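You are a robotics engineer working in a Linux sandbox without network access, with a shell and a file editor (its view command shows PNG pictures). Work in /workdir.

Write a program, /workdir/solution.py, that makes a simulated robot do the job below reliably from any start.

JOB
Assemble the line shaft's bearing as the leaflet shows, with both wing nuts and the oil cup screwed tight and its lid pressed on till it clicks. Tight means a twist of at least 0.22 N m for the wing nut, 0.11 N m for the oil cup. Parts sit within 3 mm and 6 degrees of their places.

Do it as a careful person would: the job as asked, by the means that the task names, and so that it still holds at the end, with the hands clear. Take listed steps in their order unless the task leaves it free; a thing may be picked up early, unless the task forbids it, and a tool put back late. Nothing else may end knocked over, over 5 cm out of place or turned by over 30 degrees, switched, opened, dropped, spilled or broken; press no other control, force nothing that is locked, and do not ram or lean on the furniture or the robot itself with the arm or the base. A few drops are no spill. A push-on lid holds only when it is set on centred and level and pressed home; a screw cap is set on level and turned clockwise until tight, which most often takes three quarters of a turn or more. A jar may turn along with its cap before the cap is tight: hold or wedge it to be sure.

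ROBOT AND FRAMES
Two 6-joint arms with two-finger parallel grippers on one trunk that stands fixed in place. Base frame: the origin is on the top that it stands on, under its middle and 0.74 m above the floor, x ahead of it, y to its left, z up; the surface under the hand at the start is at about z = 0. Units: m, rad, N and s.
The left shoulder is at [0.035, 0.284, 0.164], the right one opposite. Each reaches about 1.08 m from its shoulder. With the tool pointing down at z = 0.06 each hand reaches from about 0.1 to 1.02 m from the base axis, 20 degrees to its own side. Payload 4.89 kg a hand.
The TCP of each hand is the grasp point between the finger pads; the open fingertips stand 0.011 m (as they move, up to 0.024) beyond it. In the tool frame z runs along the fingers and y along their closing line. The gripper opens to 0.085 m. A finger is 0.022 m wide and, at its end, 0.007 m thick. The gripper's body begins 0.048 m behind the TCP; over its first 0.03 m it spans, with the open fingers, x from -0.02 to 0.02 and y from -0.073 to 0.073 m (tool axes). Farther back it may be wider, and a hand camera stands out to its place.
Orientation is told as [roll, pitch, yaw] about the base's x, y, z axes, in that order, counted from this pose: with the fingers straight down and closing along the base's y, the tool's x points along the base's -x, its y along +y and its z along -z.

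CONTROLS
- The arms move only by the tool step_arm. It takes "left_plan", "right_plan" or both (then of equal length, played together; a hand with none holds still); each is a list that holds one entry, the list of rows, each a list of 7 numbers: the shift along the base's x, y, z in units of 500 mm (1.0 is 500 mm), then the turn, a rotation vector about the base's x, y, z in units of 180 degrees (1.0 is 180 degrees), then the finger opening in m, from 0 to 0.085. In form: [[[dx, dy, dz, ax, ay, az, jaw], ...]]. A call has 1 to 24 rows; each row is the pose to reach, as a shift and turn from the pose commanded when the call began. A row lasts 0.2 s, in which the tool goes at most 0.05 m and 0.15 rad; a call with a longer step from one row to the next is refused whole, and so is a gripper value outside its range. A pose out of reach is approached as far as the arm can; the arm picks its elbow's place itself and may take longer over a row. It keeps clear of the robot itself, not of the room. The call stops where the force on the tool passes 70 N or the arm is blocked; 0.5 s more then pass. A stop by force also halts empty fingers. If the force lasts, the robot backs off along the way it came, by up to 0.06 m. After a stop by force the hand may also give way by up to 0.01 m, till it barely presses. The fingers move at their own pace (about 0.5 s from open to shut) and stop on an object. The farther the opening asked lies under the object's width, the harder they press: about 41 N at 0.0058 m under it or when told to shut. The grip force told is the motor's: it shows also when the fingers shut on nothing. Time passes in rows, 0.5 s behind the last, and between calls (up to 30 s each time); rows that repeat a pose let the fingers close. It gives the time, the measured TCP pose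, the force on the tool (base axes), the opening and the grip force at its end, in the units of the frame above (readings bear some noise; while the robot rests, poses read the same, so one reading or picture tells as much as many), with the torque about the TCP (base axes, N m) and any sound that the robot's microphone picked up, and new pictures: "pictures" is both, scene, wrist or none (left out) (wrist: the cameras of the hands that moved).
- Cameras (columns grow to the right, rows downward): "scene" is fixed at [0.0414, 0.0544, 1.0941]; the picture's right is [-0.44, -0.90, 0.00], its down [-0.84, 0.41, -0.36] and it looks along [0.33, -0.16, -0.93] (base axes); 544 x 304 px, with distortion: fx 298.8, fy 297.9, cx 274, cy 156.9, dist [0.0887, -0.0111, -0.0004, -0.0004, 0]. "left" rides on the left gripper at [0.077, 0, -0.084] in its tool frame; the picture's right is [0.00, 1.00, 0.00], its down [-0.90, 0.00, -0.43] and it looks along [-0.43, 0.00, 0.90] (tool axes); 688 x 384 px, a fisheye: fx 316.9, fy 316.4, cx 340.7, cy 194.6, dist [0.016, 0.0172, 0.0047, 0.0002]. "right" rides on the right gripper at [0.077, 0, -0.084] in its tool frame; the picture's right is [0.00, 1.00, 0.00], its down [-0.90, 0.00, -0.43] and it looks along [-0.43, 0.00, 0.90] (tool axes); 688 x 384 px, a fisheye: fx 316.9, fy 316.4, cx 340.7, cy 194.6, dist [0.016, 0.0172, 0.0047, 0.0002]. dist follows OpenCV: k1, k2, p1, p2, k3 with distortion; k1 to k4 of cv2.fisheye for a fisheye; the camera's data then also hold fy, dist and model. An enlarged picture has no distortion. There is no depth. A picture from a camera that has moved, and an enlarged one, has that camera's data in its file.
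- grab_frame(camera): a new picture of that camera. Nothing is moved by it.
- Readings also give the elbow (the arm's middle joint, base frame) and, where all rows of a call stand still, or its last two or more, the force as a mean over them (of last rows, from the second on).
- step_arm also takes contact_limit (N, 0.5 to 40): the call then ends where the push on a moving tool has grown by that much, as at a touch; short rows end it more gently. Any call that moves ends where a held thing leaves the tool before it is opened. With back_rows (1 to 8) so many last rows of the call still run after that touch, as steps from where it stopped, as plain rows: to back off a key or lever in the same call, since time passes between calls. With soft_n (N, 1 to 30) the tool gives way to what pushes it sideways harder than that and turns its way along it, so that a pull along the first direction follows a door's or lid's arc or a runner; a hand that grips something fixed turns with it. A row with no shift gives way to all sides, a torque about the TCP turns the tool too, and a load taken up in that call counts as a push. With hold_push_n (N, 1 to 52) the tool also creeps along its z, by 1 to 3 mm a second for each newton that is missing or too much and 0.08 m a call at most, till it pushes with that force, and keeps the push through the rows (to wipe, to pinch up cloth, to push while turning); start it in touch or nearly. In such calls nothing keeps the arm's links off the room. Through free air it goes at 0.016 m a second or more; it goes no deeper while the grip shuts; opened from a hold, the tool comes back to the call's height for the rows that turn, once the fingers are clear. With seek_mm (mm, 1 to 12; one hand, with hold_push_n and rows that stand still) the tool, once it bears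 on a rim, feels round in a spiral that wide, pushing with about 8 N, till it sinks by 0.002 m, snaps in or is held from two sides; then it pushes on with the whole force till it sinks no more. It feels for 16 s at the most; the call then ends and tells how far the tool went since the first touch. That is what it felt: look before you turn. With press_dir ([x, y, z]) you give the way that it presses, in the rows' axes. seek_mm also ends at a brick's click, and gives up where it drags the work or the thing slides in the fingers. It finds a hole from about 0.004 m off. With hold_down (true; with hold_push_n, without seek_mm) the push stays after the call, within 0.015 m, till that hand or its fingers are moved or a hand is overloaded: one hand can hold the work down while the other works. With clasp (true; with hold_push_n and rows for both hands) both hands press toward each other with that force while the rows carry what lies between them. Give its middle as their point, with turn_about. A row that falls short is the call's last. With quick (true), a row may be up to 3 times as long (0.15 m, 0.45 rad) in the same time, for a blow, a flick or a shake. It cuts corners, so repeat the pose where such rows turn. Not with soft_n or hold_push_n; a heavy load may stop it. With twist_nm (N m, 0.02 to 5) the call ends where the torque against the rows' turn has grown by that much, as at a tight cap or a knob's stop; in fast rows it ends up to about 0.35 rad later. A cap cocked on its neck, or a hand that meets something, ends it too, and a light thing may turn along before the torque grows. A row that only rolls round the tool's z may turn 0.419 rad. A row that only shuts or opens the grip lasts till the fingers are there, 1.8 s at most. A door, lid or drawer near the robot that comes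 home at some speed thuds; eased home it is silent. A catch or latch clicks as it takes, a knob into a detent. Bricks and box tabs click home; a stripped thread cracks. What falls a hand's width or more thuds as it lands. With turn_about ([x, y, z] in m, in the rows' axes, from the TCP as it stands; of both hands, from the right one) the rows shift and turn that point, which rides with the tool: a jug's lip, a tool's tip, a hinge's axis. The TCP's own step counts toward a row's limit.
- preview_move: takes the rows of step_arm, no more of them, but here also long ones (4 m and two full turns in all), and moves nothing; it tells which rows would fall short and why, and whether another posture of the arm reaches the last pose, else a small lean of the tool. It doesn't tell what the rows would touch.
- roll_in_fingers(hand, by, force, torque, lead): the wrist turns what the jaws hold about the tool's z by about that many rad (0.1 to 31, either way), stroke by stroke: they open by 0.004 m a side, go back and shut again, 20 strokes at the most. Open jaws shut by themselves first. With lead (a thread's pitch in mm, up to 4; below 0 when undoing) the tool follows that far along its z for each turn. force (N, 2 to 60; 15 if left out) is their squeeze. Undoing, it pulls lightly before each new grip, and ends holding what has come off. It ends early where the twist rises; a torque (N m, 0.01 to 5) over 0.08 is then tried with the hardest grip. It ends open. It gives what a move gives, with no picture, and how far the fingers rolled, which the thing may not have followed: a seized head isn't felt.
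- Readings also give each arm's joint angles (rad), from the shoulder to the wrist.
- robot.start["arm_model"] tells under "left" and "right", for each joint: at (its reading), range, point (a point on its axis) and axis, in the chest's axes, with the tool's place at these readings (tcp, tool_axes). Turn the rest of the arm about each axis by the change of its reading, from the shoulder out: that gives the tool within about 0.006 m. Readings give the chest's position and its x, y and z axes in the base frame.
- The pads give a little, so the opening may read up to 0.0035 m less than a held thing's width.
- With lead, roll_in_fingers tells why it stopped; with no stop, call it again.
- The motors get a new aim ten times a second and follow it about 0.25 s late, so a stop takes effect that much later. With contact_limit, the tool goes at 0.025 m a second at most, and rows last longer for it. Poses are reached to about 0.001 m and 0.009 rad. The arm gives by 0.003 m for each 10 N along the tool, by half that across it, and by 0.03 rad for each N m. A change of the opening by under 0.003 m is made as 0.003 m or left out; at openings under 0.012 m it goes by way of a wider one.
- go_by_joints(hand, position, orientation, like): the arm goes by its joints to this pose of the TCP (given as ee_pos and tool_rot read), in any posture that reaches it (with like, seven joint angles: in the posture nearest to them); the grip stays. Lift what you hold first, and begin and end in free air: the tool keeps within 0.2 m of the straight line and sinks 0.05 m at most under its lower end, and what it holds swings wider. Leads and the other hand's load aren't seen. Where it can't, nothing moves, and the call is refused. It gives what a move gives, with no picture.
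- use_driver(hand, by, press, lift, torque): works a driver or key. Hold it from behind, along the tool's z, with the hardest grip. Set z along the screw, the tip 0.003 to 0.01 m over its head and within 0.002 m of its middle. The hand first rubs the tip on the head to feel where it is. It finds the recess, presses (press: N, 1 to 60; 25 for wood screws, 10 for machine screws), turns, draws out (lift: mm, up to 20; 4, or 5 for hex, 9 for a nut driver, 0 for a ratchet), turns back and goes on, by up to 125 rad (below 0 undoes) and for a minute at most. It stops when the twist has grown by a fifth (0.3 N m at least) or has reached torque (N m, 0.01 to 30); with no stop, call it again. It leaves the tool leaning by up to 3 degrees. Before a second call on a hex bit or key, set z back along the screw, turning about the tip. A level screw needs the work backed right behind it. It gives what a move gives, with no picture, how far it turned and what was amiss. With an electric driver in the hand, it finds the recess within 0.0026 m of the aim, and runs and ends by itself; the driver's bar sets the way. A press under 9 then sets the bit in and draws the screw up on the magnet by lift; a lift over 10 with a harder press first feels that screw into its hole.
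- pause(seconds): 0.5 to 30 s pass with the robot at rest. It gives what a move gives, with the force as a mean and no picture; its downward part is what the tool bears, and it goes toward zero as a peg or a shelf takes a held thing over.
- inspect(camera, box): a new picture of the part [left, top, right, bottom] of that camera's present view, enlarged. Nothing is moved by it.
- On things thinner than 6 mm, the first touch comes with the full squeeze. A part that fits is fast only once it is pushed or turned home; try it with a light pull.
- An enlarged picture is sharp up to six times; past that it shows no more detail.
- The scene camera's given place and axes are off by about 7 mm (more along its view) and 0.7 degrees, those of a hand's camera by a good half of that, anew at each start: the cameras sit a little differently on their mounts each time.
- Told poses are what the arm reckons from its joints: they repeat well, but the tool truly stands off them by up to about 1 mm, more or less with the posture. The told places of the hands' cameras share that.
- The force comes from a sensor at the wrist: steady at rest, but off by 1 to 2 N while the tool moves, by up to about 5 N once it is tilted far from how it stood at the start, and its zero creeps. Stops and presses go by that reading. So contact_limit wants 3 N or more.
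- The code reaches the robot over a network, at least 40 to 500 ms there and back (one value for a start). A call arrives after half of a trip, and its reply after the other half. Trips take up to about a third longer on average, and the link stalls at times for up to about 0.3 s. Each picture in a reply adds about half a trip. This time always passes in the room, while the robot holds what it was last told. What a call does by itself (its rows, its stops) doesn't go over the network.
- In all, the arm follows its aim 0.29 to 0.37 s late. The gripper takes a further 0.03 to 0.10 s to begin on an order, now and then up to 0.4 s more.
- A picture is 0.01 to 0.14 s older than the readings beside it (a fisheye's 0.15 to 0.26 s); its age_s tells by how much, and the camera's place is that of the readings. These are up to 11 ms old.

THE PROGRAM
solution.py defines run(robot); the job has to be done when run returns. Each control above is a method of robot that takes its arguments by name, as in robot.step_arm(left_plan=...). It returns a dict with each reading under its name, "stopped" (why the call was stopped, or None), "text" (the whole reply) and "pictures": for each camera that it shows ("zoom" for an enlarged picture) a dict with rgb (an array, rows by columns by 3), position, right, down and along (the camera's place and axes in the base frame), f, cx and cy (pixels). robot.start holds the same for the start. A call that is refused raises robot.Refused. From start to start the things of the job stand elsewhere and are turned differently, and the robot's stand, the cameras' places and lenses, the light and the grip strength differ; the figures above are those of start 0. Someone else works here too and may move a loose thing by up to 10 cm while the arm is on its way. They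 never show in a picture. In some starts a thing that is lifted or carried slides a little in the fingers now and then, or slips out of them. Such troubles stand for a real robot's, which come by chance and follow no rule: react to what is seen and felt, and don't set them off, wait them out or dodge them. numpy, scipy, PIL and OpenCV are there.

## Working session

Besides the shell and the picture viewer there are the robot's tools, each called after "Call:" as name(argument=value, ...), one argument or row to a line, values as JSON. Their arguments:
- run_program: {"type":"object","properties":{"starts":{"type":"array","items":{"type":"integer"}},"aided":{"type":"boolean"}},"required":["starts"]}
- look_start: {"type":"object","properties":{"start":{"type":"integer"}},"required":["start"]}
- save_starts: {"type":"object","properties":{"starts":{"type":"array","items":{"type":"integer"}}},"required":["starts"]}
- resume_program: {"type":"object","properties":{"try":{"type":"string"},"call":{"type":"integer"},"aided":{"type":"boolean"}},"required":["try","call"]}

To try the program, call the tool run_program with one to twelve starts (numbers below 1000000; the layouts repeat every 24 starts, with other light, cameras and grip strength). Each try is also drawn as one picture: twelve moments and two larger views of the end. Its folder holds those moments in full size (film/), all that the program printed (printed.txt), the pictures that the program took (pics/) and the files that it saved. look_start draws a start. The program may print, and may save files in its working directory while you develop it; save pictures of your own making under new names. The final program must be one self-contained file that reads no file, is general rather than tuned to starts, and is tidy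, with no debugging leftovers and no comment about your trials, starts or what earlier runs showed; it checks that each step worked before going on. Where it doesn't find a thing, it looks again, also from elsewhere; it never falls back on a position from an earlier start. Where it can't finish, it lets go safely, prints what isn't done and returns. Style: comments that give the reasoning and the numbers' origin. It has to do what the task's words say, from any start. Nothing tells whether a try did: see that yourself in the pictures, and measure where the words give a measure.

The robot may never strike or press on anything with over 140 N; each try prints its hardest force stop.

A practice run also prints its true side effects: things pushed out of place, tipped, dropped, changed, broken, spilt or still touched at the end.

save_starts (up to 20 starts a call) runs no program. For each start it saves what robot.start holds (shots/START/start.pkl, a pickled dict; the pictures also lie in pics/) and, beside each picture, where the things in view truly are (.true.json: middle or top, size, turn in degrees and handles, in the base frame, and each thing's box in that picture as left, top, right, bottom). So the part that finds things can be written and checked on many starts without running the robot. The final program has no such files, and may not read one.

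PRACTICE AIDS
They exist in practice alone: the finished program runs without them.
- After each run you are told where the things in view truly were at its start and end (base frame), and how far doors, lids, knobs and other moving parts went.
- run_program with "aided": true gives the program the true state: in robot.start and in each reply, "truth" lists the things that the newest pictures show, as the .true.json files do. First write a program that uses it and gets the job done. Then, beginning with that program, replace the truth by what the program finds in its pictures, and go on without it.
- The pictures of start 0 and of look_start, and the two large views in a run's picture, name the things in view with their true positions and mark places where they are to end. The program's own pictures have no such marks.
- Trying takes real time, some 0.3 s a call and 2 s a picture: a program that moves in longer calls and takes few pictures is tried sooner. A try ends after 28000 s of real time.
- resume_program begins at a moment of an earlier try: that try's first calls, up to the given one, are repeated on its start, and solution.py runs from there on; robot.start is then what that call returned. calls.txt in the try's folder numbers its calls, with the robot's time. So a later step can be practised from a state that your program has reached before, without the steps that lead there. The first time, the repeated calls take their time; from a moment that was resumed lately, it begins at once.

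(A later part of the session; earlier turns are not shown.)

```bash
cd /workdir && sed -n 421,830p dev/p8_*.py; cat dev/p9_run.py
```

```text
        arm.held, arm.grip, arm.span = part, inv(pick.grasp), pick.width

    def pick_up(self, pick, part, views):
        arm, before = pick.arm, part.T
        arm.other.park()
        self.tried.append(part.T @ pick.grasp)
        arm.jaw = WIDE
        arm.travel(back(part.T @ pick.grasp, STAND_OFF))
        arm.pause(SETTLE)
        # A last look, in case it was moved meanwhile.
        view = arm.picture(part.middle, part.shape.radius + 0.015)
        if self.confirm(part.kind, part.T, view, MM, self.others(part)) < FAIR:
            raise Trouble(f'the {part.kind} has moved')
        fit([part], views + [view], [1.5 * MM, 1.2 * MM, MM], self.others(part))
        self.take(pick, part, shift(part.middle - apply(before, part.shape.middle)) @ before @ pick.grasp)
        self.lift(arm)

    def lift(self, arm):
        """Raise the part straight up, clear of what is round it."""
        part = arm.held
        left = arm.feel_to(shift(0.04 * Z) @ arm.aim, 0.005, 14)  # the heaviest, the shaft, weighs 5 N
        arm.check_load()
        if left > 0.03:
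            arm.let_go()
            raise Trouble(f'the {part.kind} is held fast')

    def hand_over(self, giver, taker, where):
        """Pass the part on. Both cameras measure it from afar, and again from close by."""
        a, b, part = giver.arm, taker.arm, giver.arm.held
        a.travel(where @ giver.grasp)
        b.jaw = WIDE
        b.travel(back(where @ taker.grasp, PARTING))
        for away in (PARTING, 0.03):
            b.line(back(part.T @ taker.grasp, away), 0.01)
            b.pause(SETTLE)
            self.gauge(a, [arm.picture(part.middle, part.shape.radius + 0.015) for arm in (a, b)])
            if hands_apart(giver._replace(grasp=inv(a.grip)), taker) < 0:
                b.withdraw()
                raise Trouble(f'the {part.kind} has slid in the fingers')
            if away == PARTING:
                a.carry(where @ inv(a.grip))
                b.set_jaw(taker.width + 2 * SPARES[0])
        self.take(taker, part, part.T @ taker.grasp)
        a.let_go(SPARES[0], PARTING)

    def free_spots(self, arm, part):
        """Places on the table or a board on the arm's side, those with most level room round them first."""
        spots = np.array(list(itertools.product(
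            np.arange(0.18, 0.5, 0.02), -arm.side * np.arange(0, 0.45, 0.02), (0, 0.01))))
        radii = np.arange(0, part.shape.radius + 0.035, 0.005)
        rings = spots[:, None, None] + radii[:, None, None] * heading(circle(32)) + 0.006 * Z
        level = (np.abs(distance_from(self.others(part), rings) - 0.006) < 0.002).all(-1)
        room = np.cumprod(level, axis=1).mean(1)
        return spots[np.argsort(np.linalg.norm(spots - (0.33, -0.27 * arm.side, 0), axis=1) - 2 * room)]

    def put_down(self, arm, tip=0.0):
        """Lay what the hand holds on a free, flat spot; tipped over by so much, if asked."""
        part, things = arm.held, self.others(arm.held)
        if distance_from(things, apply(part.T, part.shape.skin)).min() < 0.01:
            self.lift(arm)
        arm.other.park()
        attitudes = ([DOWN @ turn(tip * Y)] * bool(tip) + [arm.aim[:3, :3]] * bool(angle(arm.aim[:3, 2], -Z) < 1.0)
                     + [DOWN])
        for R, spot, yaw in itertools.product(attitudes, self.free_spots(arm, part)[:30],
                                              (0, 0.8, -0.8, 1.6, -1.6, 2.4, -2.4, 3.1)):
            tool = pose(turn(yaw * Z) @ R)
            low = apply(tool, np.vstack([apply(arm.grip, part.shape.skin), pad_points(arm.span)]))[:, 2].min()
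            tool[:3, 3] = spot - np.r_[apply(tool @ arm.grip, part.shape.middle)[:2], low]
            if rate_closely(arm, shift(0.003 * Z) @ tool, arm.span, SPARES[0], things, None) < 0.5:
                arm.travel(shift(0.03 * Z) @ tool)
                arm.line(shift(-0.002 * Z) @ tool, 0.003, contact_limit=5)
                arm.let_go(SPARES[0])
                return
        raise Trouble(f'there is no free spot for the {part.kind}')

    def fetch(self, step, part, views):
        """Bring the part into a hand, held so that it can be mounted. Gives that arm."""
        plan = self.plan(step, part)
        if not plan:
            near = self.nearest_arm(part)
            for pick in (rough_picks(near, part, self.others(part), self.tried)
                         or rough_picks(near.other, part, self.others(part), self.tried))[:1]:
                self.pick_up(pick, part, views)
                # If another place did not help, it is tipped over, either way in turn.
                self.put_down(pick.arm, (0, 0.9, -0.9)[self.moved % 3])
                self.moved += 1
            raise Trouble(f'the {part.kind} lay where it could not be taken for mounting')
        pick, taker, where = plan
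        self.pick_up(pick, part, views)
        if taker:
            self.hand_over(pick, taker, where)
        return (taker or pick).arm


# ------------------------------------------------------------------- mounting

PITCH = 1.5 * MM  # of the studs and the cup, from the turns that they take to go down
ATTEMPTS = 14  # for each step


class Fitter(Handler):
    """Mounts the parts."""

    def watch(self, arm, point, half):
        """A picture by the other arm, from the side that the working hand's camera can't see."""
        part, own = arm.held, unit(apply(arm.tool, LENS[:3, 3]) - point)
        skin = apply(part.T, part.shape.skin[::4])

        def cost(tools):
            eyes = apply(tools, LENS[:3, 3])
            hidden = [hands_hide([(arm.tool, arm.width)], eye, skin).mean() for eye in eyes]
            return 1.5 * np.abs(unit(eyes - point) @ own) + 2 * np.array(hidden)

        arm.other.jaw = WIDE
        return arm.other.look(point, half, 0.25, (0.8, 1.0, 1.2), cost)

    def line_up(self, arm, step):
        """Hold the part just over its place. Each camera sees part and place in one picture,
        so the arms' own errors drop out."""
        part = arm.held
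        tool = self.placing(arm, step, part, arm.grip, arm.span)[1]
        if tool is None:
            raise Trouble(f'the {step.name} can not be set in as it is held')
        twin = inv(step.above(step.short)) @ tool @ arm.grip
        # The first look is from above the whole assembly, in case that was moved meanwhile.
        top = max(apply(t.T, t.shape.skin)[:, 2].max() for t in self.assembly())
        height = max(step.hover, top - apply(step.target, part.shape.skin)[:, 2].min()) + 0.008
        arm.other.park()
        arm.travel(step.above(height) @ twin @ inv(arm.grip))
        for n in range(4):
            place = apply(step.target, part.shape.middle)
            point = (part.middle + place) / 2
            half = max(part.shape.radius + 0.015, 0.04) + np.linalg.norm(point - place)
            if n:
                arm.pause(SETTLE)
            views = [arm.other.picture(point, half) if n else self.watch(arm, point, half),
                     arm.picture(point, half)]
            self.gauge(arm, views, step.on.part)
            if step.on is self.base:
                self.ride_along()
            tool = step.above(step.hover) @ twin @ inv(arm.grip)
            if np.isnan(arm.solve(tool)).any() or hand_gap(tool, arm.span, self.others(part)) < 0:
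                raise Trouble(f'the {part.kind} has slid in the fingers')
            off, tilt = gap(part.T, tool @ arm.grip)
            # The aim is moved by what is missing, as the arm stands a little off its aim.
            arm.carry(tool @ inv(arm.tool) @ arm.aim, 0.01)
            if off < MM and tilt < 0.025:
                return

    def lower(self, arm, step):
        """Take the part straight down to where the first grip ends, feeling round if it
        catches on a rim. Gives how far above that it stays."""
        part = arm.held

        def above():
            arm.check_load()
            return step.misfit(part)[1] - step.short

        arm.feel_to(shift(-(above() + 1.5 * MM) * Z) @ arm.aim, 0.002)
        if above() > 2 * MM:
            arm.follow([arm.aim] * 5, hold_push_n=8, seek_mm=3, press_dir=[0, 0, -1])
        return above()

    def set_in(self, arm, step):
        """Mount a part that only has to be laid in its place."""
        # Guided by seat or stud, it may sink the last millimetres by itself.
        if self.lower(arm, step) > 0.005:
            arm.carry(shift(step.hover * Z) @ arm.aim, 0.005)
            raise Trouble(f'the {step.name} does not go in')
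        step.part = arm.held
        arm.let_go()

    def stroke(self, arm, axis, by, twist, step):
        """Turn clockwise along the thread, in rows of 'step'. Gives whether the twist rose."""
        reply = arm.follow(screwed(arm.aim, axis, by * shares(by / step), PITCH), twist_nm=twist)
        return 'torque' in reply['stopped']

    def start_thread(self, arm, step):
        """Set a screwed part on, give it half a turn and try it with a light pull."""
        part = arm.held
        self.lower(arm, step)
        arm.other.park()
        arm.line(shift(-0.7 * MM * Z) @ arm.aim)  # about 2 N on the thread
        self.stroke(arm, part.T[:3, 3], np.pi, TIGHT[step.kind], 0.2)
        arm.check_load()
        seated, aim = part.T, arm.aim
        arm.line(shift(0.006 * Z) @ arm.aim, 0.001, contact_limit=4)
        if part.T[2, 3] > seated[2, 3] + 0.003:
            arm.carry(shift(step.hover * Z) @ arm.aim, 0.005)
            raise Trouble(f'the thread of the {step.name} does not take')
        arm.line(aim)
        step.part = part
        arm.let_go()

    def tighten(self, arm, axis, zero, goal):
        """Turn on in small steps till the twist, read at rest, passes the goal. Gives the
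        highest reading."""
        highest = 0.0
        for _ in range(20):
            arm.follow([screwed(arm.aim, axis, 0.025)] * 4)
            highest = max(highest, arm.torque[2] - zero)
            if highest > goal:
                break
        return highest

    def over_screw(self, arm, step, reach):
        """Bring the hand over a screwed part. Gives the point on its axis, and the tool's pose
        at the start of a stroke once the part is home, with the fingertips 'reach' above its foot."""
        axis = np.r_[step.part.T[:2, 3], step.target[2, 3]]
        cost, start = self.wound_up(arm, pose(DOWN, axis + (reach + fingertip(arm.jaw)) * Z), axis,
                                    self.things)
        if cost == np.inf:
            raise Trouble(f'the wrist has no room to turn the {step.name}')
        arm.other.park()
        arm.travel(shift((step.short + 0.03) * Z) @ start)
        return axis, start

    def swing_back(self, arm, T, lead=0.0):
        """Roll the wrist back to a pose, or to 'lead' clockwise of it, and settle there."""
        by = arm.rolled(T) - lead
        T = screwed(T, T[:3, 3], lead)
        arm.follow(screwed(T, T[:3, 3], by * np.r_[1, 1 - shares(abs(by) / 0.35)]))
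        arm.arrive(T)

    def screw_nut(self, arm, step):
        """Run a wing nut down and tighten it. The pads would slip on it, so the fingers stay
        open round its hub and push the wings like a fork, half a turn at a stroke."""
        nut, lift = step.part, shift(0.024 * Z)
        arm.jaw = FORK
        # The fingertips reach to 6 mm above the nut's foot; its wings are 25 mm high.
        axis, start = self.over_screw(arm, step, 0.006)
        height = max(0.0, step.misfit(nut)[1])
        wings = np.arctan2(start[1, 0], start[0, 0]) - np.arctan2(nut.T[1, 0], nut.T[0, 0])
        for _ in range(int(2 * step.short / PITCH) + 10):
            # The fork comes down where the wings are, or up to 0.3 rad ahead of them.
            lead = max(0.0, (wings + 0.3) % np.pi - 0.3)
            down = screwed(shift(height * Z) @ start, axis, lead)
            self.swing_back(arm, lift @ shift(height * Z) @ start, lead)
            if arm.feel_to(down, 0.004, 5) > 0.004:  # it came down on them
                arm.line(lift @ down)
                wings += 0.8
                continue
            zero, twist = arm.torque[2], 0.0
            # A stop takes effect late, so the last strokes are slow.
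            if self.stroke(arm, axis, np.pi + SLACK - lead, 0.15, 0.15 if height > 0.0025 else 0.06):
                # Twice the asked twist covers the sensor's noise.
                twist = self.tighten(arm, axis, zero, 2 * TIGHT['nut'])
            wings = arm.rolled(start) - SLACK
            height = max(0.0, height - max(0.0, wings - lead) * PITCH / (2 * np.pi))
            arm.line(screwed(arm.aim, axis, -0.3))
            arm.line(lift @ arm.aim)
            if twist > 2 * TIGHT['nut']:
                return
        raise Trouble(f'the {step.name} does not get tight')

    def screw_cup(self, arm, step):
        """Screw the oil cup in by its wall, half a turn at a grip."""
        width = 0.03
        arm.jaw = width + 2 * SPARES[0]
        axis, start = self.over_screw(arm, step, 0.021)
        height, twist = max(0.0, step.misfit(step.part)[1]), 0.0
        if arm.feel_to(shift(height * Z) @ start, 0.004, 5) > 0.003:
            arm.withdraw()
            raise Trouble('the fingers do not pass the oil cup')
        for _ in range(int(2 * step.short / PITCH) + 8):
            self.swing_back(arm, shift(height * Z) @ start)
            arm.pause(0.5)
            zero, before, twist = arm.torque[2], twist, 0.0
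            arm.set_jaw(width - FIRM)
            if arm.width < width - 0.005:
                break
            if self.stroke(arm, axis, np.pi, 0.08, 0.15 if height > 0.0015 else 0.08):
                twist = self.tighten(arm, axis, zero, 2 * TIGHT['cup'])
            height = max(0.0, height - arm.rolled(start) * PITCH / (2 * np.pi))
            arm.set_jaw(width + 2 * SPARES[0])
            # A weak grip may slip short of twice the asked twist; then two grips have to agree.
            if twist > 2 * TIGHT['cup'] or min(twist, before) > 1.5 * TIGHT['cup']:
                arm.withdraw()
                return
        arm.set_jaw(width + 2 * SPARES[0])
        arm.withdraw()
        raise Trouble('the oil cup does not get tight')

    def press_lid(self, arm, step):
        """Press the lid on with the shut fingertips on its knob, harder each time, till it clicks."""
        arm.jaw = 0.0
        knob = np.r_[step.part.T[:2, 3], step.target[2, 3] + 0.023 + fingertip(0)]
        tool = screwed(self.wound_up(arm, pose(DOWN, knob), knob, self.things)[1], knob, SWEEP / 2)
        arm.other.park()
        arm.travel(shift(0.025 * Z) @ tool)
        arm.arrive(shift((step.short + 0.008) * Z) @ tool)
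        arm.line(tool, 0.002, contact_limit=5)
        for push in (18, 28, 38):
            arm.follow([arm.aim] * 10, hold_push_n=push)
            if self.clicked():
                break
        arm.withdraw()
        if not self.clicked():
            raise Trouble('the lid does not click')

    def clicked(self):
        return any(word in sound for arm in self.arms for sound in arm.heard for word in ('click', 'snap'))

    def bother(self, step, part):
        """Of two like parts, one that has fallen on the assembly comes first; else the one that
        needs less turning over, is seen more clearly and has been tried less."""
        fallen = self.base.part.distance(part.middle) < 0.015 + part.shape.radius / 2
        turned = 0 if part.shape.flips else angle(part.T[:3, 2], step.target[:3, 2])
        return turned - 4 * fallen - 3 * part.match + 0.5 * self.doubt(part.middle)

    def put_on(self, step, afresh):
        """Find a part for the step and set it on its place. One that lies there already is
        left there, unless it is to be set on afresh. Gives the arm that is to go on with it."""
        if self.loose(step.kind) and not self.stale:
            self.glance(self.nearest_arm(self.loose(step.kind)[0]))
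        if self.stale or not self.loose(step.kind):
            self.survey(step.kind)
        if not self.loose(step.kind):
            raise Trouble(f'no {step.kind} is found')
        part = min(self.loose(step.kind), key=lambda t: self.bother(step, t))
        views = self.examine(part)
        if step.begun(part) and not afresh:
            step.part = part
            return self.handiest(step)
        arm = self.fetch(step, part, views)
        self.line_up(arm, step)
        for each in self.arms:
            each.heard.clear()
        (self.start_thread if step.kind in TIGHT else self.set_in)(arm, step)
        return arm

    def handiest(self, step):
        """The arm that has most room to work on the step's place from above."""
        axis = step.target[:3, 3]
        return min(self.arms, key=lambda arm: self.wound_up(arm, pose(DOWN, axis + 0.04 * Z), axis, self.things)[0])

    def mount(self, step):
        """Do a step, or go on with one that was begun, and see that it is done."""
        afresh = False
        if step.part:
            if self.stale:
                self.survey(step.kind)
            arm = self.handiest(step)
            self.inspect(arm, step)
            screwed_down = step.kind in TIGHT and step.misfit(step.part)[1] < step.short - PITCH
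            if not (screwed_down or step.home(step.part)):
                step.part, afresh = None, True
        if not step.part:
            arm = self.put_on(step, afresh)
        finish = {'nut': self.screw_nut, 'cup': self.screw_cup, 'lid': self.press_lid}.get(step.kind)
        if finish:
            finish(arm, step)
        self.inspect(arm, step)
        if not step.home(step.part):
            raise Trouble(f'the {step.name} does not sit right')
        step.part.leeway, step.done = SEATED, True
        self.ride_along()

    def empty_hands(self):
        for arm in self.arms:
            with contextlib.suppress(Trouble):
                arm.check_load()
            if arm.held:
                self.put_down(arm)

    def do(self, step):
        """Try a step till it is done, each time from what is seen anew."""
        self.tried, self.sought, self.moved = [], [], 0
        for attempt in range(ATTEMPTS):
            self.stale |= attempt % 4 == 3  # after a few failures nothing counts as known
            try:
                self.empty_hands()
                self.mount(step)
                return
            except Trouble as trouble:
                print(f'{step.name}: {trouble}')

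    def assemble(self):
        for arm in self.arms:
            # Before anything is known, the hands rise above the leaflet's 0.27 m and draw back.
            x, y, z = arm.tool[:3, 3]
            arm.line(pose(DOWN, (min(x, 0.45), y, max(z, 0.34))))
        for step in self.steps:
            self.do(step)
            if not step.done:
                break

    def stand_clear(self):
        """End with both hands empty and away from the work."""
        with contextlib.suppress(Trouble):
            self.empty_hands()
        for arm in self.arms:
            with contextlib.suppress(Trouble):
                if arm.held:  # there was no way to a free spot, so it is set down where it is
                    arm.line(shift(-arm.tool[2, 3] * Z) @ arm.aim, 0.005, contact_limit=5)
                    arm.let_go()
                arm.jaw = WIDE
                arm.park()


def run(robot):
    fitter = Fitter(robot)
    fitter.assemble()
    fitter.stand_clear()
    undone = [step.name for step in fitter.steps if not step.done]
    print('Not done: ' + ', '.join(undone) if undone else 'The bearing is assembled.')
```

```bash
cd /workdir && cat dev/h.py dev/e1.py dev/e3.py dev/fake.py mk.sh tmp/st.sh tmp/ex.py tmp/sv.py; ls runs/026_start121 | head -50
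```

```text
# ======== development harness
import pickle, time, traceback, base64, zlib
KIND={'half brass':'brass','collared shaft':'shaft','boxwood spacer':'spacer','iron yoke':'yoke','wing nut':'nut','oil cup':'cup','oil cup lid':'lid','bearing pedestal':'pedestal'}
np.set_printoptions(precision=4,suppress=True,linewidth=200)
class Spy:
    def __init__(s,r,state):
        s.r=r; s.Refused=r.Refused; s.shots=[]; s.F=None; s.truth=[]; s.n=0; s.t=0; s.verbose=False; s.log=open('log.txt','w'); s.shotfile=open('shots.bin','wb')
        s.start=dict(r.start)
        if state: s.start={**r.start,**state['start']}; s.n=state['n']
        s.truth=r.start.get('truth') or []
    def __getattr__(s,name):
        f=getattr(s.r,name)
        def call(**kw):
            o=f(**kw); s.n+=1; s.t=o.get('t',s.t)
            if o.get('truth'): s.truth=o['truth']
            if name=='inspect':
                a=s.F.arms[kw['camera']=='right']; z=dict(o['pictures']['zoom'])
                z.update(hand=a.name,tool=a.tool,width=a.width,otool=a.other.tool,owidth=a.other.width,n=s.n,truth=o.get('truth'),mount=a.mount,things=[(t.kind,t.T) for t in s.F.things])
                z['rgb']=cv2.imencode('.png',z['rgb'])[1]; s.shotfile.write(pickle.dumps(z)); s.shotfile.flush(); s.shots.append(0); line=f'{s.n} inspect {a.name}'
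            else:
                h=kw.get('hand') or ('left' if 'left_plan' in kw else 'right' if 'right_plan' in kw else None)
                line=f'{s.n} t{s.t:.1f} {name} '+' '.join(f'{k}={v if not k.endswith("plan") else len(v[0])}' for k,v in kw.items())
                for h in [h] if h else ['left','right']:
                    line+=f" | {np.round(o[h+'_ee_pos'],4)} F{np.round(o[h+'_contact_force'],1)} M{np.round(o[h+'_torque'],3)} w{o[h+'_gripper_width']} g{o[h+'_grip_force']}"
                words=[l for l in o['text'].split('\n') if not l.startswith(('t:','left_','right_','chest','head pan','left joints','right joints')) and l.strip()]
                if o['stopped'] or words: line+=f" {words or o['stopped']}"
            print(line,file=s.log,flush=True)
            if s.verbose: print('     ',line)
            return o
        return call
def true_error(robot,thing):
    c=[t for t in robot.truth if KIND.get(t['name'])==thing.kind]
    if not c: return 'no truth'
    t=min(c,key=lambda t:np.linalg.norm(t['centre']-thing.middle))
    return f"true-est {np.round((t['centre']-thing.middle)*1000,1)} tilt {t['tilt']} yaw {t['yaw']}"
def checkpoint(F,robot,name):
    idx=lambda t: None if t is None else F.things.index(t)
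    keep={k:robot.start[k] for k in('arm_model','chest position')}
    keep['pictures']={h:{**robot.start['pictures'][h],'rgb':np.zeros((384,688,3),np.uint8)} for h in('left','right')}
    st=dict(n=robot.n,start=keep,things=[(t.kind,t.T,t.leeway) for t in F.things],parts=[idx(s.part) for s in [F.base]+F.steps],done=[s.done for s in F.steps],stale=F.stale,surveys=F.surveys,
        arms=[dict(mount=a.mount,jaw=a.jaw,aim=a.aim,grip=a.grip,span=getattr(a,'span',0),held=idx(a.held),tool=a.tool,q=a.q,width=a.width) for a in F.arms])
    pickle.dump(st,open(f'cp_{name}.pkl','wb')); print(f'# checkpoint {name} at call {robot.n}, t {robot.t:.0f}, real {time.time()-T0:.0f}',file=robot.log)
def restore(F,st):
    F.things+=[Thing(k,T,l) for k,T,l in st['things']]
    F.stale,F.surveys=st['stale'],st['surveys']
    for s,d in zip(F.steps,st['done']): s.done=d
    for s,i in zip([F.base]+F.steps,st['parts']): s.part=None if i is None else F.things[i]
    for a,d in zip(F.arms,st['arms']):
        a.__dict__.update(d); a.held=None if d['held'] is None else F.things[d['held']]
def run(robot):
    global T0; T0=time.time()
    st=pickle.loads(zlib.decompress(base64.b64decode(STATE))) if STATE else None
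    if st and 'left_ee_pos' not in robot.start: robot.start=robot.pause(seconds=0.5); st['n']+=1
    robot=Spy(robot,st); F=robot.F=Fitter(robot); F.robot=robot
    if st: restore(F,st)
    try: experiment(F,robot)
    except Exception: traceback.print_exc(file=__import__('sys').stdout)
    finally:
import builtins
QUIET=True
def trace(F,robot):
    say=builtins.print
    def both(*a,**k):
        if k.get('loud',True) and not (QUIET and ': ' in str(a[0])): say(*a,**{x:y for x,y in k.items() if x!='loud'})
        if 'file' not in k: say('#',*a,file=robot.log,flush=True)
    globals()['print']=both
    def note(*a): both('  ',*a,loud=False)
    F.note=note
    def wrap(name,after):
        f=getattr(F,name)
        def g(*a,**k):
            t0=time.process_time()
            try: r=f(*a,**k)
            except Trouble:
                with contextlib.suppress(Exception): after('TROUBLE',*a,**k)
                raise
            after(r,*a,**k); return r
        setattr(F,name,g)
    R=lambda x,n=2: round(float(x),n)
    mis=lambda s,p: [R(v*1000,1) for v in s.misfit(p)]
    wrap('examine',lambda r,p: note('examine',p.kind,R(p.match),np.round(p.middle,4),R(np.degrees(angle(p.T[:3,2],Z)),0),true_error(robot,p)))
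    wrap('confirm',lambda r,kind,*a: r<0.6 and note('confirm',kind,R(r)))
    wrap('plan',lambda r,*a: note('plan',r and (r[0].arm.name,R(r[0].cost),R(r[0].width,3),r[0].spare,r[1] and (R(r[1].width,3),np.round(r[2][:3,3],2)))))
    wrap('gauge',lambda r,arm,views,mate=None: note('gauge',R(arm.held.match),mate and R(mate.match),mate and mis(next(s for s in F.steps if not s.done),arm.held)))
    wrap('lower',lambda r,arm,step: note('lower',R(r*1000,1),mis(step,arm.held),arm.force))
    wrap('inspect',lambda r,arm,step: note('inspect',R(step.part.match),R(step.on.part.match),mis(step,step.part),true_error(robot,step.part)))
    wrap('tighten',lambda r,*a: note('tighten',R(r)))
    wrap('start_thread',lambda r,arm,step: checkpoint(F,robot,f'started{F.steps.index(step)}'))
    def surveyed(r,kind):
        for t in F.things:
            if t not in F.assembly() and t.kind in MADE_OF and (F.surveys==1 or t.kind==next(s for s in F.steps if not s.done).kind): note('found',t.kind,np.round(t.middle,3),R(t.merit),true_error(robot,t))
        checkpoint(F,robot,f'survey{F.surveys}')
    wrap('survey',surveyed)
    do=F.do
    def traced(step):
        if step.done: return
        note('====',step.name); do(step); checkpoint(F,robot,str(F.steps.index(step)))
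    F.do=traced
def whole(F,robot,last=9):
    if STATE:
        for step in F.steps[:last+1]:
            F.do(step)
            if not step.done: break
    else: F.assemble()
    F.stand_clear()
    print('UNDONE',[s.name for s in F.steps if not s.done])
def experiment(F,robot):
    trace(F,robot); whole(F,robot)
exec_note=None
def inject(F,robot,p_near=0.3,p_far=0.12,most=2):
    rng=np.random.default_rng(int(abs(robot.start['left_ee_pos'][0])*1e5)+SEED)
    S=dict(mode=None,count=0,step=None)
    mount=F.mount
    def mounting(step):
        if step is not S['step']: S.update(step=step,count=0)
        u=rng.random(); S['mode']=None if S['count']>=most else 'near' if u<p_near else 'far' if u<p_near+p_far else None
        S['radius']=rng.uniform(0.0,0.11); S['rows']=rng.integers(3,30); S['low']=rng.random()<0.3
        return mount(step)
    F.mount=mounting
    def patch(arm):
        orig=arm.follow
        def follow(poses,**o):
            if arm.held and S['mode'] and not o and len(poses) and arm.other.held is None and gap(poses[-1],arm.aim)[0]>0.002:
                k=None
                if S['mode']=='far':
                    S['rows']-=len(poses)
                    if S['rows']<=0: k=len(poses)+S['rows']
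                else:
                    d=np.linalg.norm((apply(np.array(poses)@arm.grip,arm.held.shape.middle)-S['step'].target[:3,3])[:,:2],axis=1)
                    if S['low']:
                        if d[0]<0.012 and d[-1]<0.012 and S['step'].part is None: k=len(poses)
                    elif (d<S['radius']+0.004).any(): k=int(np.argmax(d<S['radius']+0.004))+1
                if k:
                    S['mode']=None; S['count']+=1
                    orig(poses[:k]); j=arm.jaw; F.note('INJECT drop',arm.held.kind,np.round(arm.held.middle,3),'in pedestal frame',np.round(apply(inv(F.base.part.T),arm.held.middle),3))
                    arm.jaw=min(WIDE,arm.span+0.025); orig([arm.aim]*3); arm.jaw=j; r=orig([arm.aim]*2); r['stopped']='left the tool'; return r
            return orig(poses,**o)
        arm.follow=follow
    for arm in F.arms: patch(arm)
SEED=0
exec(open('dev/sets.py').read()); load(7,8)
def world(f):
    d=pickle.load(open(f.replace('shots','cal'),'rb')); start=pickle.load(open('shots/0/start.pkl','rb'))
    F=Fitter(NS(start=start)); F.base.part=Thing('pedestal',d['ped'],FLAT); F.things+=[F.base.part]+[Thing(k,T) for k,T in d['big'].items()]+[Thing(p[0],p[2]) for p in d['parts']]
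    lb=d['big']['left board']; F.things.append(Thing('brass',lb@pose(DOWN@turn(np.pi/2*Z),(0.035,0.002,0.01))))
    return F
def revive(f):
    st=pickle.load(open(f,'rb')); start=pickle.load(open('shots/0/start.pkl','rb')); start.update(st['start'])
    F=Fitter(NS(start=start)); F.things+=[Thing(*t) for t in st['things']]
    for s,i in zip([F.base]+F.steps,st['parts']): s.part=None if i is None else F.things[i]
    for s,d in zip(F.steps,st.get('done',[])): s.done=d
    for a,d in zip(F.arms,st['arms']):
        a.__dict__.update(d); a.held=None if d['held'] is None else F.things[d['held']]
    return F
def put(a,T): a.tool=a.aim=T; a.q=a.solve(T)
def shots(run,a=0,b=1e9):
    if os.path.exists(f'runs/{run}/shots.pkl'): S=pickle.load(open(f'runs/{run}/shots.pkl','rb'))
    else:
        S=[]; f=open(f'runs/{run}/shots.bin','rb')
        while f.peek(1): S.append(pickle.load(f))
    return [z for z in S if a<=z['n']<=b]
#!/bin/bash
# mk.sh experiment.py [checkpoint.pkl]
cd /workdir
cat dev/p[1-8]_*.py dev/h.py $1 > solution.py
if [ -n "$2" ]; then python - <<PY >> solution.py
import base64,zlib,pickle,sys
b=open('$2','rb').read(); print('STATE=%r'%base64.b64encode(zlib.compress(b)).decode()); print('resume at call',pickle.loads(b)['n'],file=sys.stderr)
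PY
else echo "STATE=None" >> solution.py; fi
python -m py_compile solution.py
#!/bin/bash
# story of a run: notes only, with the call number before each
awk '/^[0-9]/ {n=$1; next} /^#/ {sub(/^# */,""); if ($1=="checkpoint"||$1=="gauge"||$1=="lower"||$1=="tighten") next; gsub(/true-est/,"te"); gsub(/  +/," "); print n, $0}' /workdir/runs/$1/log.txt | cut -c1-${2:-150}
exec(open('dev/fake.py').read())
import re
for run in sys.argv[1:]:
    S=shots(run); n=0; ex=[]
    for l in open(f'runs/{run}/log.txt'):
        if l[0].isdigit(): n=int(l.split()[0])
        m=re.match(r'#\s+examine (\w+) [\d.]+ \[([^\]]*)\]',l)
        if m: ex.append((n,m[1],np.array(m[2].split(),float)))
    out=[]
    for n,kind,at in ex:
        Z2=[z for z in S if z['n']<=n][-2:]; V,arms=mkviews(Z2); arms[Z2[0]['hand']].mount=Z2[0]['mount']
        F=revive(f'runs/{run}/cp_survey1.pkl'); F.things[:]=[Thing(k,T) for k,T in Z2[0]['things']]
        prev=[z for z in S if z['n']<Z2[0]['n']][-1]
        c=[Thing(k,T) for k,T in prev['things'] if k==kind]; c=[t for t in c if np.linalg.norm(t.middle-at)<0.04]
        part=c[0] if c else Thing(kind,shift(at-shapes()[kind].middle))
        F.things.append(part); F.two_looks=lambda *a: V
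        seen=[]; bf=best_fit
        try: F.examine(part); ok=True
        except Trouble: ok=False
        tr=[t for z in Z2 for t in z['truth'] or [] if KIND.get(t['name'])==kind]
        err=min([np.linalg.norm(np.array(t['centre'])-part.middle) for t in tr],default=9)
        if ok: out.append(f'{kind}{part.match:.2f}/c{colour_fits(part,V):.2f}'+('' if err<0.005 else f'/PHANTOM@{n}'))
        else: out.append(f'{kind}-rej'+(f'/REAL@{n}' if err<0.012 else ''))
    print(run,' '.join(out),flush=True)
exec(open('dev/fake.py').read())
import re
def surveys(run):
    """(checkpoint name, call number) of each survey"""
    return [(m[1],int(m[2])) for m in re.finditer(r'checkpoint (survey\d+) at call (\d+)',open(f'runs/{run}/log.txt').read())]
def test(run,name,n,since):
    S=shots(run,since,n); F=revive(f'runs/{run}/cp_{name}.pkl'); 
    zoom=lambda z: z['f']>450
    # the 14 pictures of the survey: 4 wide, 3 near, 4 wide, 3 near
    hands=''.join(z['hand'][0] for z in S); k=hands.rfind('l'*7+'r'*7)
    if k<0: print(run,name,'no regular survey',hands); return
    V,arms=mkviews(S[k:]); 
    for h,a in zip(('left','right'),F.arms): arms[h].mount=a.mount
    wide,near,far=V[:4]+V[7:11],V[4:7]+V[11:14],V[14:]; t0=time.process_time()
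    F.things[:]=[t for t in F.things if t.kind not in MADE_OF]+F.assembly()[1:]
    used=[]
    F.overview=lambda arm,st: (used.append('far'),[v for v in far if v.arm.name==arm.name])[1]
    kind=next(s for s in F.steps if not s.done).kind
    F.find_parts(kind,wide,near)
    tr=[t for z in S[k:] for t in z['truth'] or []]
    def err(t): return min([np.linalg.norm(np.array(x['centre'])-t.middle) for x in tr if KIND.get(x['name'])==t.kind],default=9)
    new=[t for t in F.things if hasattr(t,'merit')]
    print(run,name,kind,f'{time.process_time()-t0:.0f}s',used,'lack',lacking([s.kind for s in F.steps],F.things),' '.join(f'{t.kind}:{t.merit:.2f}'+(f'/WRONG{np.round(t.middle,2)}' if err(t)>0.008 else '') for t in new),flush=True)
if __name__=='__main__':
  for arg in sys.argv[1:]:
    run,_,which=arg.partition(':'); L=surveys(run); since=0
    for i,(name,n) in enumerate(L):
        if not which or str(i+1) in which.split(','): test(run,name,n,since)
        since=n+1
calls.txt
cp_0.pkl
cp_1.pkl
cp_survey1.pkl
cp_survey10.pkl
cp_survey11.pkl
cp_survey12.pkl
cp_survey13.pkl
cp_survey2.pkl
cp_survey3.pkl
cp_survey4.pkl
cp_survey5.pkl
cp_survey6.pkl
cp_survey7.pkl
cp_survey8.pkl
cp_survey9.pkl
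film
film.png
log.txt
pics
printed.txt
shots.bin
solution.py
```

```bash
cd /workdir && tmp/st.sh 026_start123 170 | tail -70
```

```text
631 examine nut 0.76 [ 0.4184 -0.0926 0.0169] 113.0 te [ 0.6 -0.4 0.1] tilt 113 yaw 123.0
631 plan ('right', 1.04, 0.044, 0.003, (0.018, array([ 0.44, -0.01, 0.13])))
664 INJECT drop nut [ 0.379 -0.006 0.149] in pedestal frame [-0.149 0.033 0.149]
666 second wing nut: the nut has slipped out
676 examine nut 0.82 [0.383 0.0111 0.0071] 112.0 te [ 1. -0.1 -0.1] tilt 112 yaw -112.0
676 plan ('left', 1.75, 0.044, 0.003, (0.018, array([0.36, 0.21, 0.13])))
710 INJECT drop nut [0.253 0.135 0.162] in pedestal frame [-0.003 -0.086 0.161]
712 second wing nut: the nut has slipped out
722 examine nut 0.78 [0.2535 0.1517 0.0127] 0.0 te [0.5 0.3 0.3] tilt 0 yaw 103.0
722 plan ('left', 0.82, 0.018, 0.003, None)
880 inspect 0.7 0.78 [0.2, 0.0, 14.1] te [ 1.4 0.3 -1. ] tilt 0 yaw 43.0
880 ==== oil cup
890 examine cup 0.82 [ 0.3236 -0.3084 0.0144] 58.0 te [ 0.4 -0.6 -0.4] tilt 58 yaw -169.0
890 plan ('right', 1.45, 0.03, 0.003, (0.03, array([ 0.44, -0.01, 0.12])))
922 INJECT drop cup [0.262 0.033 0.179] in pedestal frame [-0.027 0.012 0.178]
924 oil cup: the cup has slipped out
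933 examine cup 0.77 [0.2622 0.0341 0.1129] 4.0 te [219.8 200.9 -98.9] tilt 58 yaw 27.0
933 oil cup: the cup is not where it was
978 found cup [0.482 0.235 0.014] 0.57 te [-0.4 -0.4 0.2] tilt 58 yaw 27.0
985 examine cup 0.76 [0.4818 0.2354 0.0149] 58.0 te [ 0.2 -0.4 -0.9] tilt 58 yaw 27.0
985 plan ('left', 1.24, 0.03, 0.003, (0.03, array([0.45, 0.21, 0.13])))
1018 INJECT drop cup [0.26 0.072 0.147] in pedestal frame [-0.019 -0.026 0.147]
1020 oil cup: the cup has slipped out
1066 found cup [0.352 0.178 0.019] 0.66 te [0.6 0.9 0.5] tilt 180 yaw 163.0
1073 examine cup 0.76 [0.3526 0.1785 0.0194] 180.0 te [ 0.4 0.5 -0.4] tilt 180 yaw 163.0
1073 plan ('left', 1.21, 0.03, 0.003, (0.03, array([0.29, 0.22, 0.26])))
1109 oil cup: the left arm was stopped: stopped in row 24 (left hand): the arm was blocked (arm near the robot's body); the commanded pose is now the measured one
1125 examine cup 0.84 [ 0.2991 -0.2204 0.029 ] 0.0 te [-0.1 -0.6 -0. ] tilt 0 yaw -14.0
1125 plan ('right', 0.19, 0.03, 0.006, None)
1128 oil cup: the left arm was stopped: out of reach
1152 examine cup 0.8 [ 0.2984 -0.2206 0.0291] 0.0 te [ 0.6 -0.4 -0.1] tilt 0 yaw 110.0
1152 plan ('right', 0.2, 0.03, 0.006, None)
1156 oil cup: the left arm was stopped: out of reach
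1180 examine cup 0.82 [ 0.2995 -0.2212 0.0291] 0.0 te [ 0.5 0.2 -0.1] tilt 0 yaw 117.0
1180 plan ('right', 0.21, 0.03, 0.006, None)
1183 oil cup: the left arm was stopped: out of reach
1269 found cup [ 0.361 -0.016 0.044] 0.36 te [ -61.6 -204.7 -14.6] tilt 0 yaw -63.0
1275 examine cup 0.48 [ 0.3606 -0.0163 0.0436] 112.0 te [ -61.6 -204.7 -14.6] tilt 0 yaw -63.0
1275 oil cup: the cup is not where it was
1350 found cup [ 0.299 -0.22 0.027] 0.39 te [ 0.4 -1.2 1.8] tilt 0 yaw -63.0
1356 examine cup 0.83 [ 0.2991 -0.2204 0.0286] 0.0 te [-0.1 -0.6 0.4] tilt 0 yaw -63.0
1356 plan ('right', 0.24, 0.03, 0.006, None)
1360 oil cup: the left arm was stopped: out of reach
1386 examine cup 0.84 [ 0.3007 -0.2205 0.0291] 0.0 te [ 0.3 -0.5 -0.1] tilt 0 yaw -164.0
1386 plan ('right', 0.28, 0.03, 0.006, None)
1410 oil cup: the cup has slid in the fingers
1427 examine cup 0.83 [ 0.2996 -0.221 0.0291] 0.0 te [ 0.4 -0. -0.1] tilt 0 yaw -24.0
1427 plan ('right', 0.52, 0.03, 0.006, None)
1430 oil cup: the left arm was stopped: out of reach
1521 found cup [ 0.364 -0.02 0.034] 0.28 te [ -64.7 -199.5 -4.7] tilt 0 yaw -168.0
1527 examine cup 0.48 [ 0.3637 -0.0205 0.0337] 111.0 te [ -64.7 -199.5 -4.7] tilt 0 yaw -168.0
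1527 oil cup: the cup is not where it was
1597 found cup [ 0.299 -0.22 0.029] 0.1 te [-0.3 -0.3 -0.5] tilt 0 yaw -168.0
1603 examine cup 0.84 [ 0.2991 -0.2198 0.029 ] 0.0 te [-0.1 -0.2 0. ] tilt 0 yaw -168.0
1603 plan ('right', 0.58, 0.03, 0.006, None)
1698 inspect 0.81 0.79 [0.2, -0.6, 5.0] te [ 1.4 -0.5 -0.8] tilt 0 yaw -103.0
1698 ==== lid
1707 examine lid 0.85 [ 0.4424 -0.223 0.012 ] 0.0 te [ 0.6 0. -0. ] tilt 0 yaw 21.0
1707 plan ('right', 0.64, 0.014, 0.006, None)
1710 INJECT drop lid [0.297 0.013 0.182] in pedestal frame [-0.065 0.026 0.181]
1710 lid: the lid has slipped out
1730 examine lid 0.86 [0.2971 0.0133 0.0976] 0.0 te [ -9.1 -157.3 -76.6] tilt 127 yaw -166.0
1730 lid: the lid is not where it was
1775 found lid [ 0.289 -0.144 0.021] 0.55 te [-0.8 0.4 -0.1] tilt 127 yaw -166.0
1781 examine lid 0.57 [ 0.2883 -0.1431 0.0199] 126.0 te [-0.3 -0.9 1.1] tilt 127 yaw -166.0
1781 plan ('right', 0.07, 0.032, 0.006, (0.014, array([0.43, 0.19, 0.13])))
1841 inspect 0.8 0.8 [0.2, 0.0, 18.6] te [0.7 0.2 0. ] tilt 0 yaw -56.0
1841 UNDONE []
1841 peak MB 586
1841 real 4348 sim 3845.1 pictures 365
```

```bash
cd /workdir && awk '$1>=1073 && $1<=1135' runs/026_start123/log.txt | cut -c1-330; sed -n '1095,1130p' runs/026_start123/calls.txt | cut -c1-300
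```

```text
1073 inspect left
1074 t2062.5 step_arm left_plan=24 | [0.3436 0.2454 0.0982] F[0.  0.1 1.3] M[ 0.01 -0.03  0.08] w0.0852 g0.1
1075 t2068.0 step_arm left_plan=24 | [0.35   0.202  0.1079] F[0.  0.6 1.8] M[-0.07 -0.05  0.07] w0.0852 g0.0
1076 t2070.8 step_arm left_plan=10 | [0.3522 0.1785 0.0771] F[-0.4  0.3  1.2] M[-0.09 -0.04  0.04] w0.0852 g0.0
1077 t2072.3 pause seconds=1.0 | [0.3524 0.1783 0.0767] F[-0.1  0.5  1.5] M[-0.11  0.    0.04] w0.0852 g0.1 | [ 0.3302 -0.5003  0.3301] F[ 0.  -0.4 -1.7] M[ 0.08 -0.03 -0.01] w0.0852 g0.1
1078 inspect left
1079 t2074.0 step_arm left_plan=2 | [0.3524 0.1783 0.0767] F[0.  0.2 1.4] M[-0.06  0.01  0.03] w0.036 g0.0
1080 t2075.3 step_arm left_plan=3 | [0.3525 0.1785 0.0515] F[-0.3  0.1  1.5] M[-0.04 -0.07  0.04] w0.036 g0.0
1081 t2076.4 step_arm left_plan=2 | [0.3525 0.1785 0.0514] F[-0.6  0.2  1.7] M[-0.06 -0.12  0.04] w0.036 g0.0
1082 t2078.9 step_arm left_plan=9 contact_limit=6 | [0.3529 0.1784 0.0263] F[-0.4  0.6  1.3] M[-0.11 -0.07  0.04] w0.036 g0.2
1083 t2080.3 step_arm left_plan=2 | [0.3529 0.1784 0.0263] F[-0.8  0.3  1.2] M[-0.07 -0.08  0.04] w0.03 g21.6
1084 t2081.3 pause seconds=0.5 | [0.3529 0.1784 0.0263] F[-0.9  0.3  1.2] M[-0.07 -0.1   0.04] w0.03 g22.1 | [ 0.3302 -0.5002  0.3301] F[-0.1 -0.4 -1.9] M[ 0.07 -0.05  0.  ] w0.0852 g0.0
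1085 t2083.8 step_arm left_plan=9 contact_limit=14 | [0.3524 0.1783 0.0665] F[0.1 0.1 0.2] M[-0.04  0.01  0.01] w0.03 g21.5
1086 t2089.4 step_arm left_plan=24 | [0.2766 0.2    0.211 ] F[0.8 0.4 0.9] M[ 0.01 -0.12  0.08] w0.03 g22.1
1087 t2094.5 step_arm left_plan=22 | [0.2837 0.2059 0.2602] F[0.8 2.  0.5] M[ 0.11 -0.13  0.16] w0.03 g21.4
1088 t2100.2 step_arm right_plan=24 | [0.3028 0.105  0.3463] F[ 0.9  0.5 -2.1] M[ 0.24 -0.19  0.12] w0.0852 g0.1
1089 t2101.7 step_arm right_plan=4 | [0.2326 0.1217 0.2603] F[-0.7  0.3 -1.6] M[ 0.2  -0.12 -0.04] w0.0852 g0.1
1090 t2102.6 step_arm right_plan=1 | [0.2328 0.1217 0.2603] F[-0.5  0.6 -1.6] M[ 0.2  -0.12 -0.04] w0.0852 g0.2
1091 t2104.2 pause seconds=1.0 | [0.2837 0.2059 0.2602] F[0.6 1.9 0.6] M[ 0.12 -0.14  0.17] w0.03 g22.2 | [0.2328 0.1217 0.2603] F[-0.3  0.3 -1.4] M[ 0.18 -0.11  0.01] w0.0852 g0.1
1092 inspect left
1093 inspect right
1094 t2105.5 step_arm left_plan=1 | [0.2839 0.2064 0.2592] F[1. 2. 1.] M[ 0.17 -0.16  0.14] w0.03 g21.8
1095 t2106.8 step_arm right_plan=2 | [0.2329 0.1217 0.2601] F[ 0.  -0.2 -1.4] M[ 0.17 -0.1   0.07] w0.0416 g0.0
1096 t2108.3 step_arm right_plan=4 | [0.2542 0.1558 0.2597] F[-0.5 -0.8 -2.1] M[ 0.26 -0.16  0.06] w0.0416 g0.1
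1097 t2109.9 pause seconds=1.0 | [0.284  0.2064 0.2591] F[1.  2.  1.1] M[ 0.18 -0.17  0.14] w0.03 g21.7 | [0.2542 0.1557 0.2597] F[-0.6 -0.6 -1.9] M[ 0.24 -0.14  0.04] w0.0416 g0.0
1098 inspect left
1099 inspect right
1100 t2111.6 step_arm right_plan=2 | [0.2542 0.1557 0.2597] F[-0.4 -0.8 -1.9] M[ 0.23 -0.15  0.07] w0.0356 g0.1
1101 t2112.5 step_arm right_plan=1 | [0.256  0.1608 0.2596] F[-0.2 -0.4 -2. ] M[ 0.24 -0.17  0.07] w0.0356 g0.1
1102 t2113.7 step_arm right_plan=2 | [0.256  0.1607 0.2595] F[-0.3 -0.6 -2.1] M[ 0.25 -0.17  0.08] w0.0356 g0.1
1103 t2116.2 step_arm right_plan=9 contact_limit=6 | [0.2695 0.1822 0.2594] F[-0.5  0.1 -1.9] M[ 0.23 -0.15 -0.01] w0.0356 g0.1
1104 t2117.5 step_arm right_plan=2 | [0.2694 0.1822 0.2592] F[-1.1 -0.1 -1.9] M[ 0.21 -0.15  0.02] w0.0292 g21.0
1105 t2118.5 pause seconds=0.5 | [0.2841 0.2064 0.2591] F[1.7 2.  1.8] M[ 0.21 -0.19  0.17] w0.03 g21.2 | [0.2694 0.1822 0.2592] F[-0.9  0.1 -2. ] M[ 0.24 -0.16  0.04] w0.0292 g21.8
1106 t2119.9 step_arm left_plan=2 | [0.2841 0.2064 0.2591] F[1.1 1.7 2.2] M[ 0.2  -0.2   0.11] w0.0424 g0.1
1107 t2122.2 step_arm left_plan=8 | [0.3207 0.266  0.2594] F[0.8 1.9 1.3] M[ 0.08 -0.14  0.15] w0.0424 g0.0
1108 t2127.8 step_arm left_plan=24 | [0.3299 0.4996 0.3297] F[-0.7  0.5  1. ] M[-0.1  -0.11  0.04] w0.0424 g0.1
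1109 t2132.6 step_arm right_plan=20 | [0.2372 0.0482 0.1694] F[-0.2 -0.1 -2.1] M[ 0.04 -0.05 -0.01] w0.0296 g21.8
1119 inspect right
1122 inspect right
1125 inspect right
1128 inspect right
1095 2106.8 s step_arm
1096 2108.3 s step_arm
1097 2109.9 s pause
1098 2109.9 s inspect
1099 2110.1 s inspect
1100 2111.6 s step_arm
1101 2112.5 s step_arm
1102 2113.7 s step_arm
1103 2116.2 s step_arm
1104 2117.5 s step_arm
1105 2118.5 s pause
1106 2119.9 s step_arm
1107 2122.2 s step_arm
1108 2127.8 s step_arm
1109 2132.6 s step_arm
1110 2138.8 s step_arm
1111 2144.0 s step_arm
1112 2146.9 s step_arm
1113 2149.9 s step_arm
1114 2151.2 s step_arm
1115 2153.0 s step_arm
1116 2158.5 s step_arm
1117 2161.6 s step_arm
1118 2163.2 s pause
1119 2163.2 s inspect
1120 2166.1 s step_arm
1121 2167.7 s pause
1122 2167.7 s inspect
1123 2169.5 s step_arm
1124 2171.1 s pause
1125 2171.1 s inspect
1126 2175.6 s step_arm
1127 2177.2 s pause
1128 2177.2 s inspect
1129 2178.9 s step_arm
1130 2180.2 s step_arm
```

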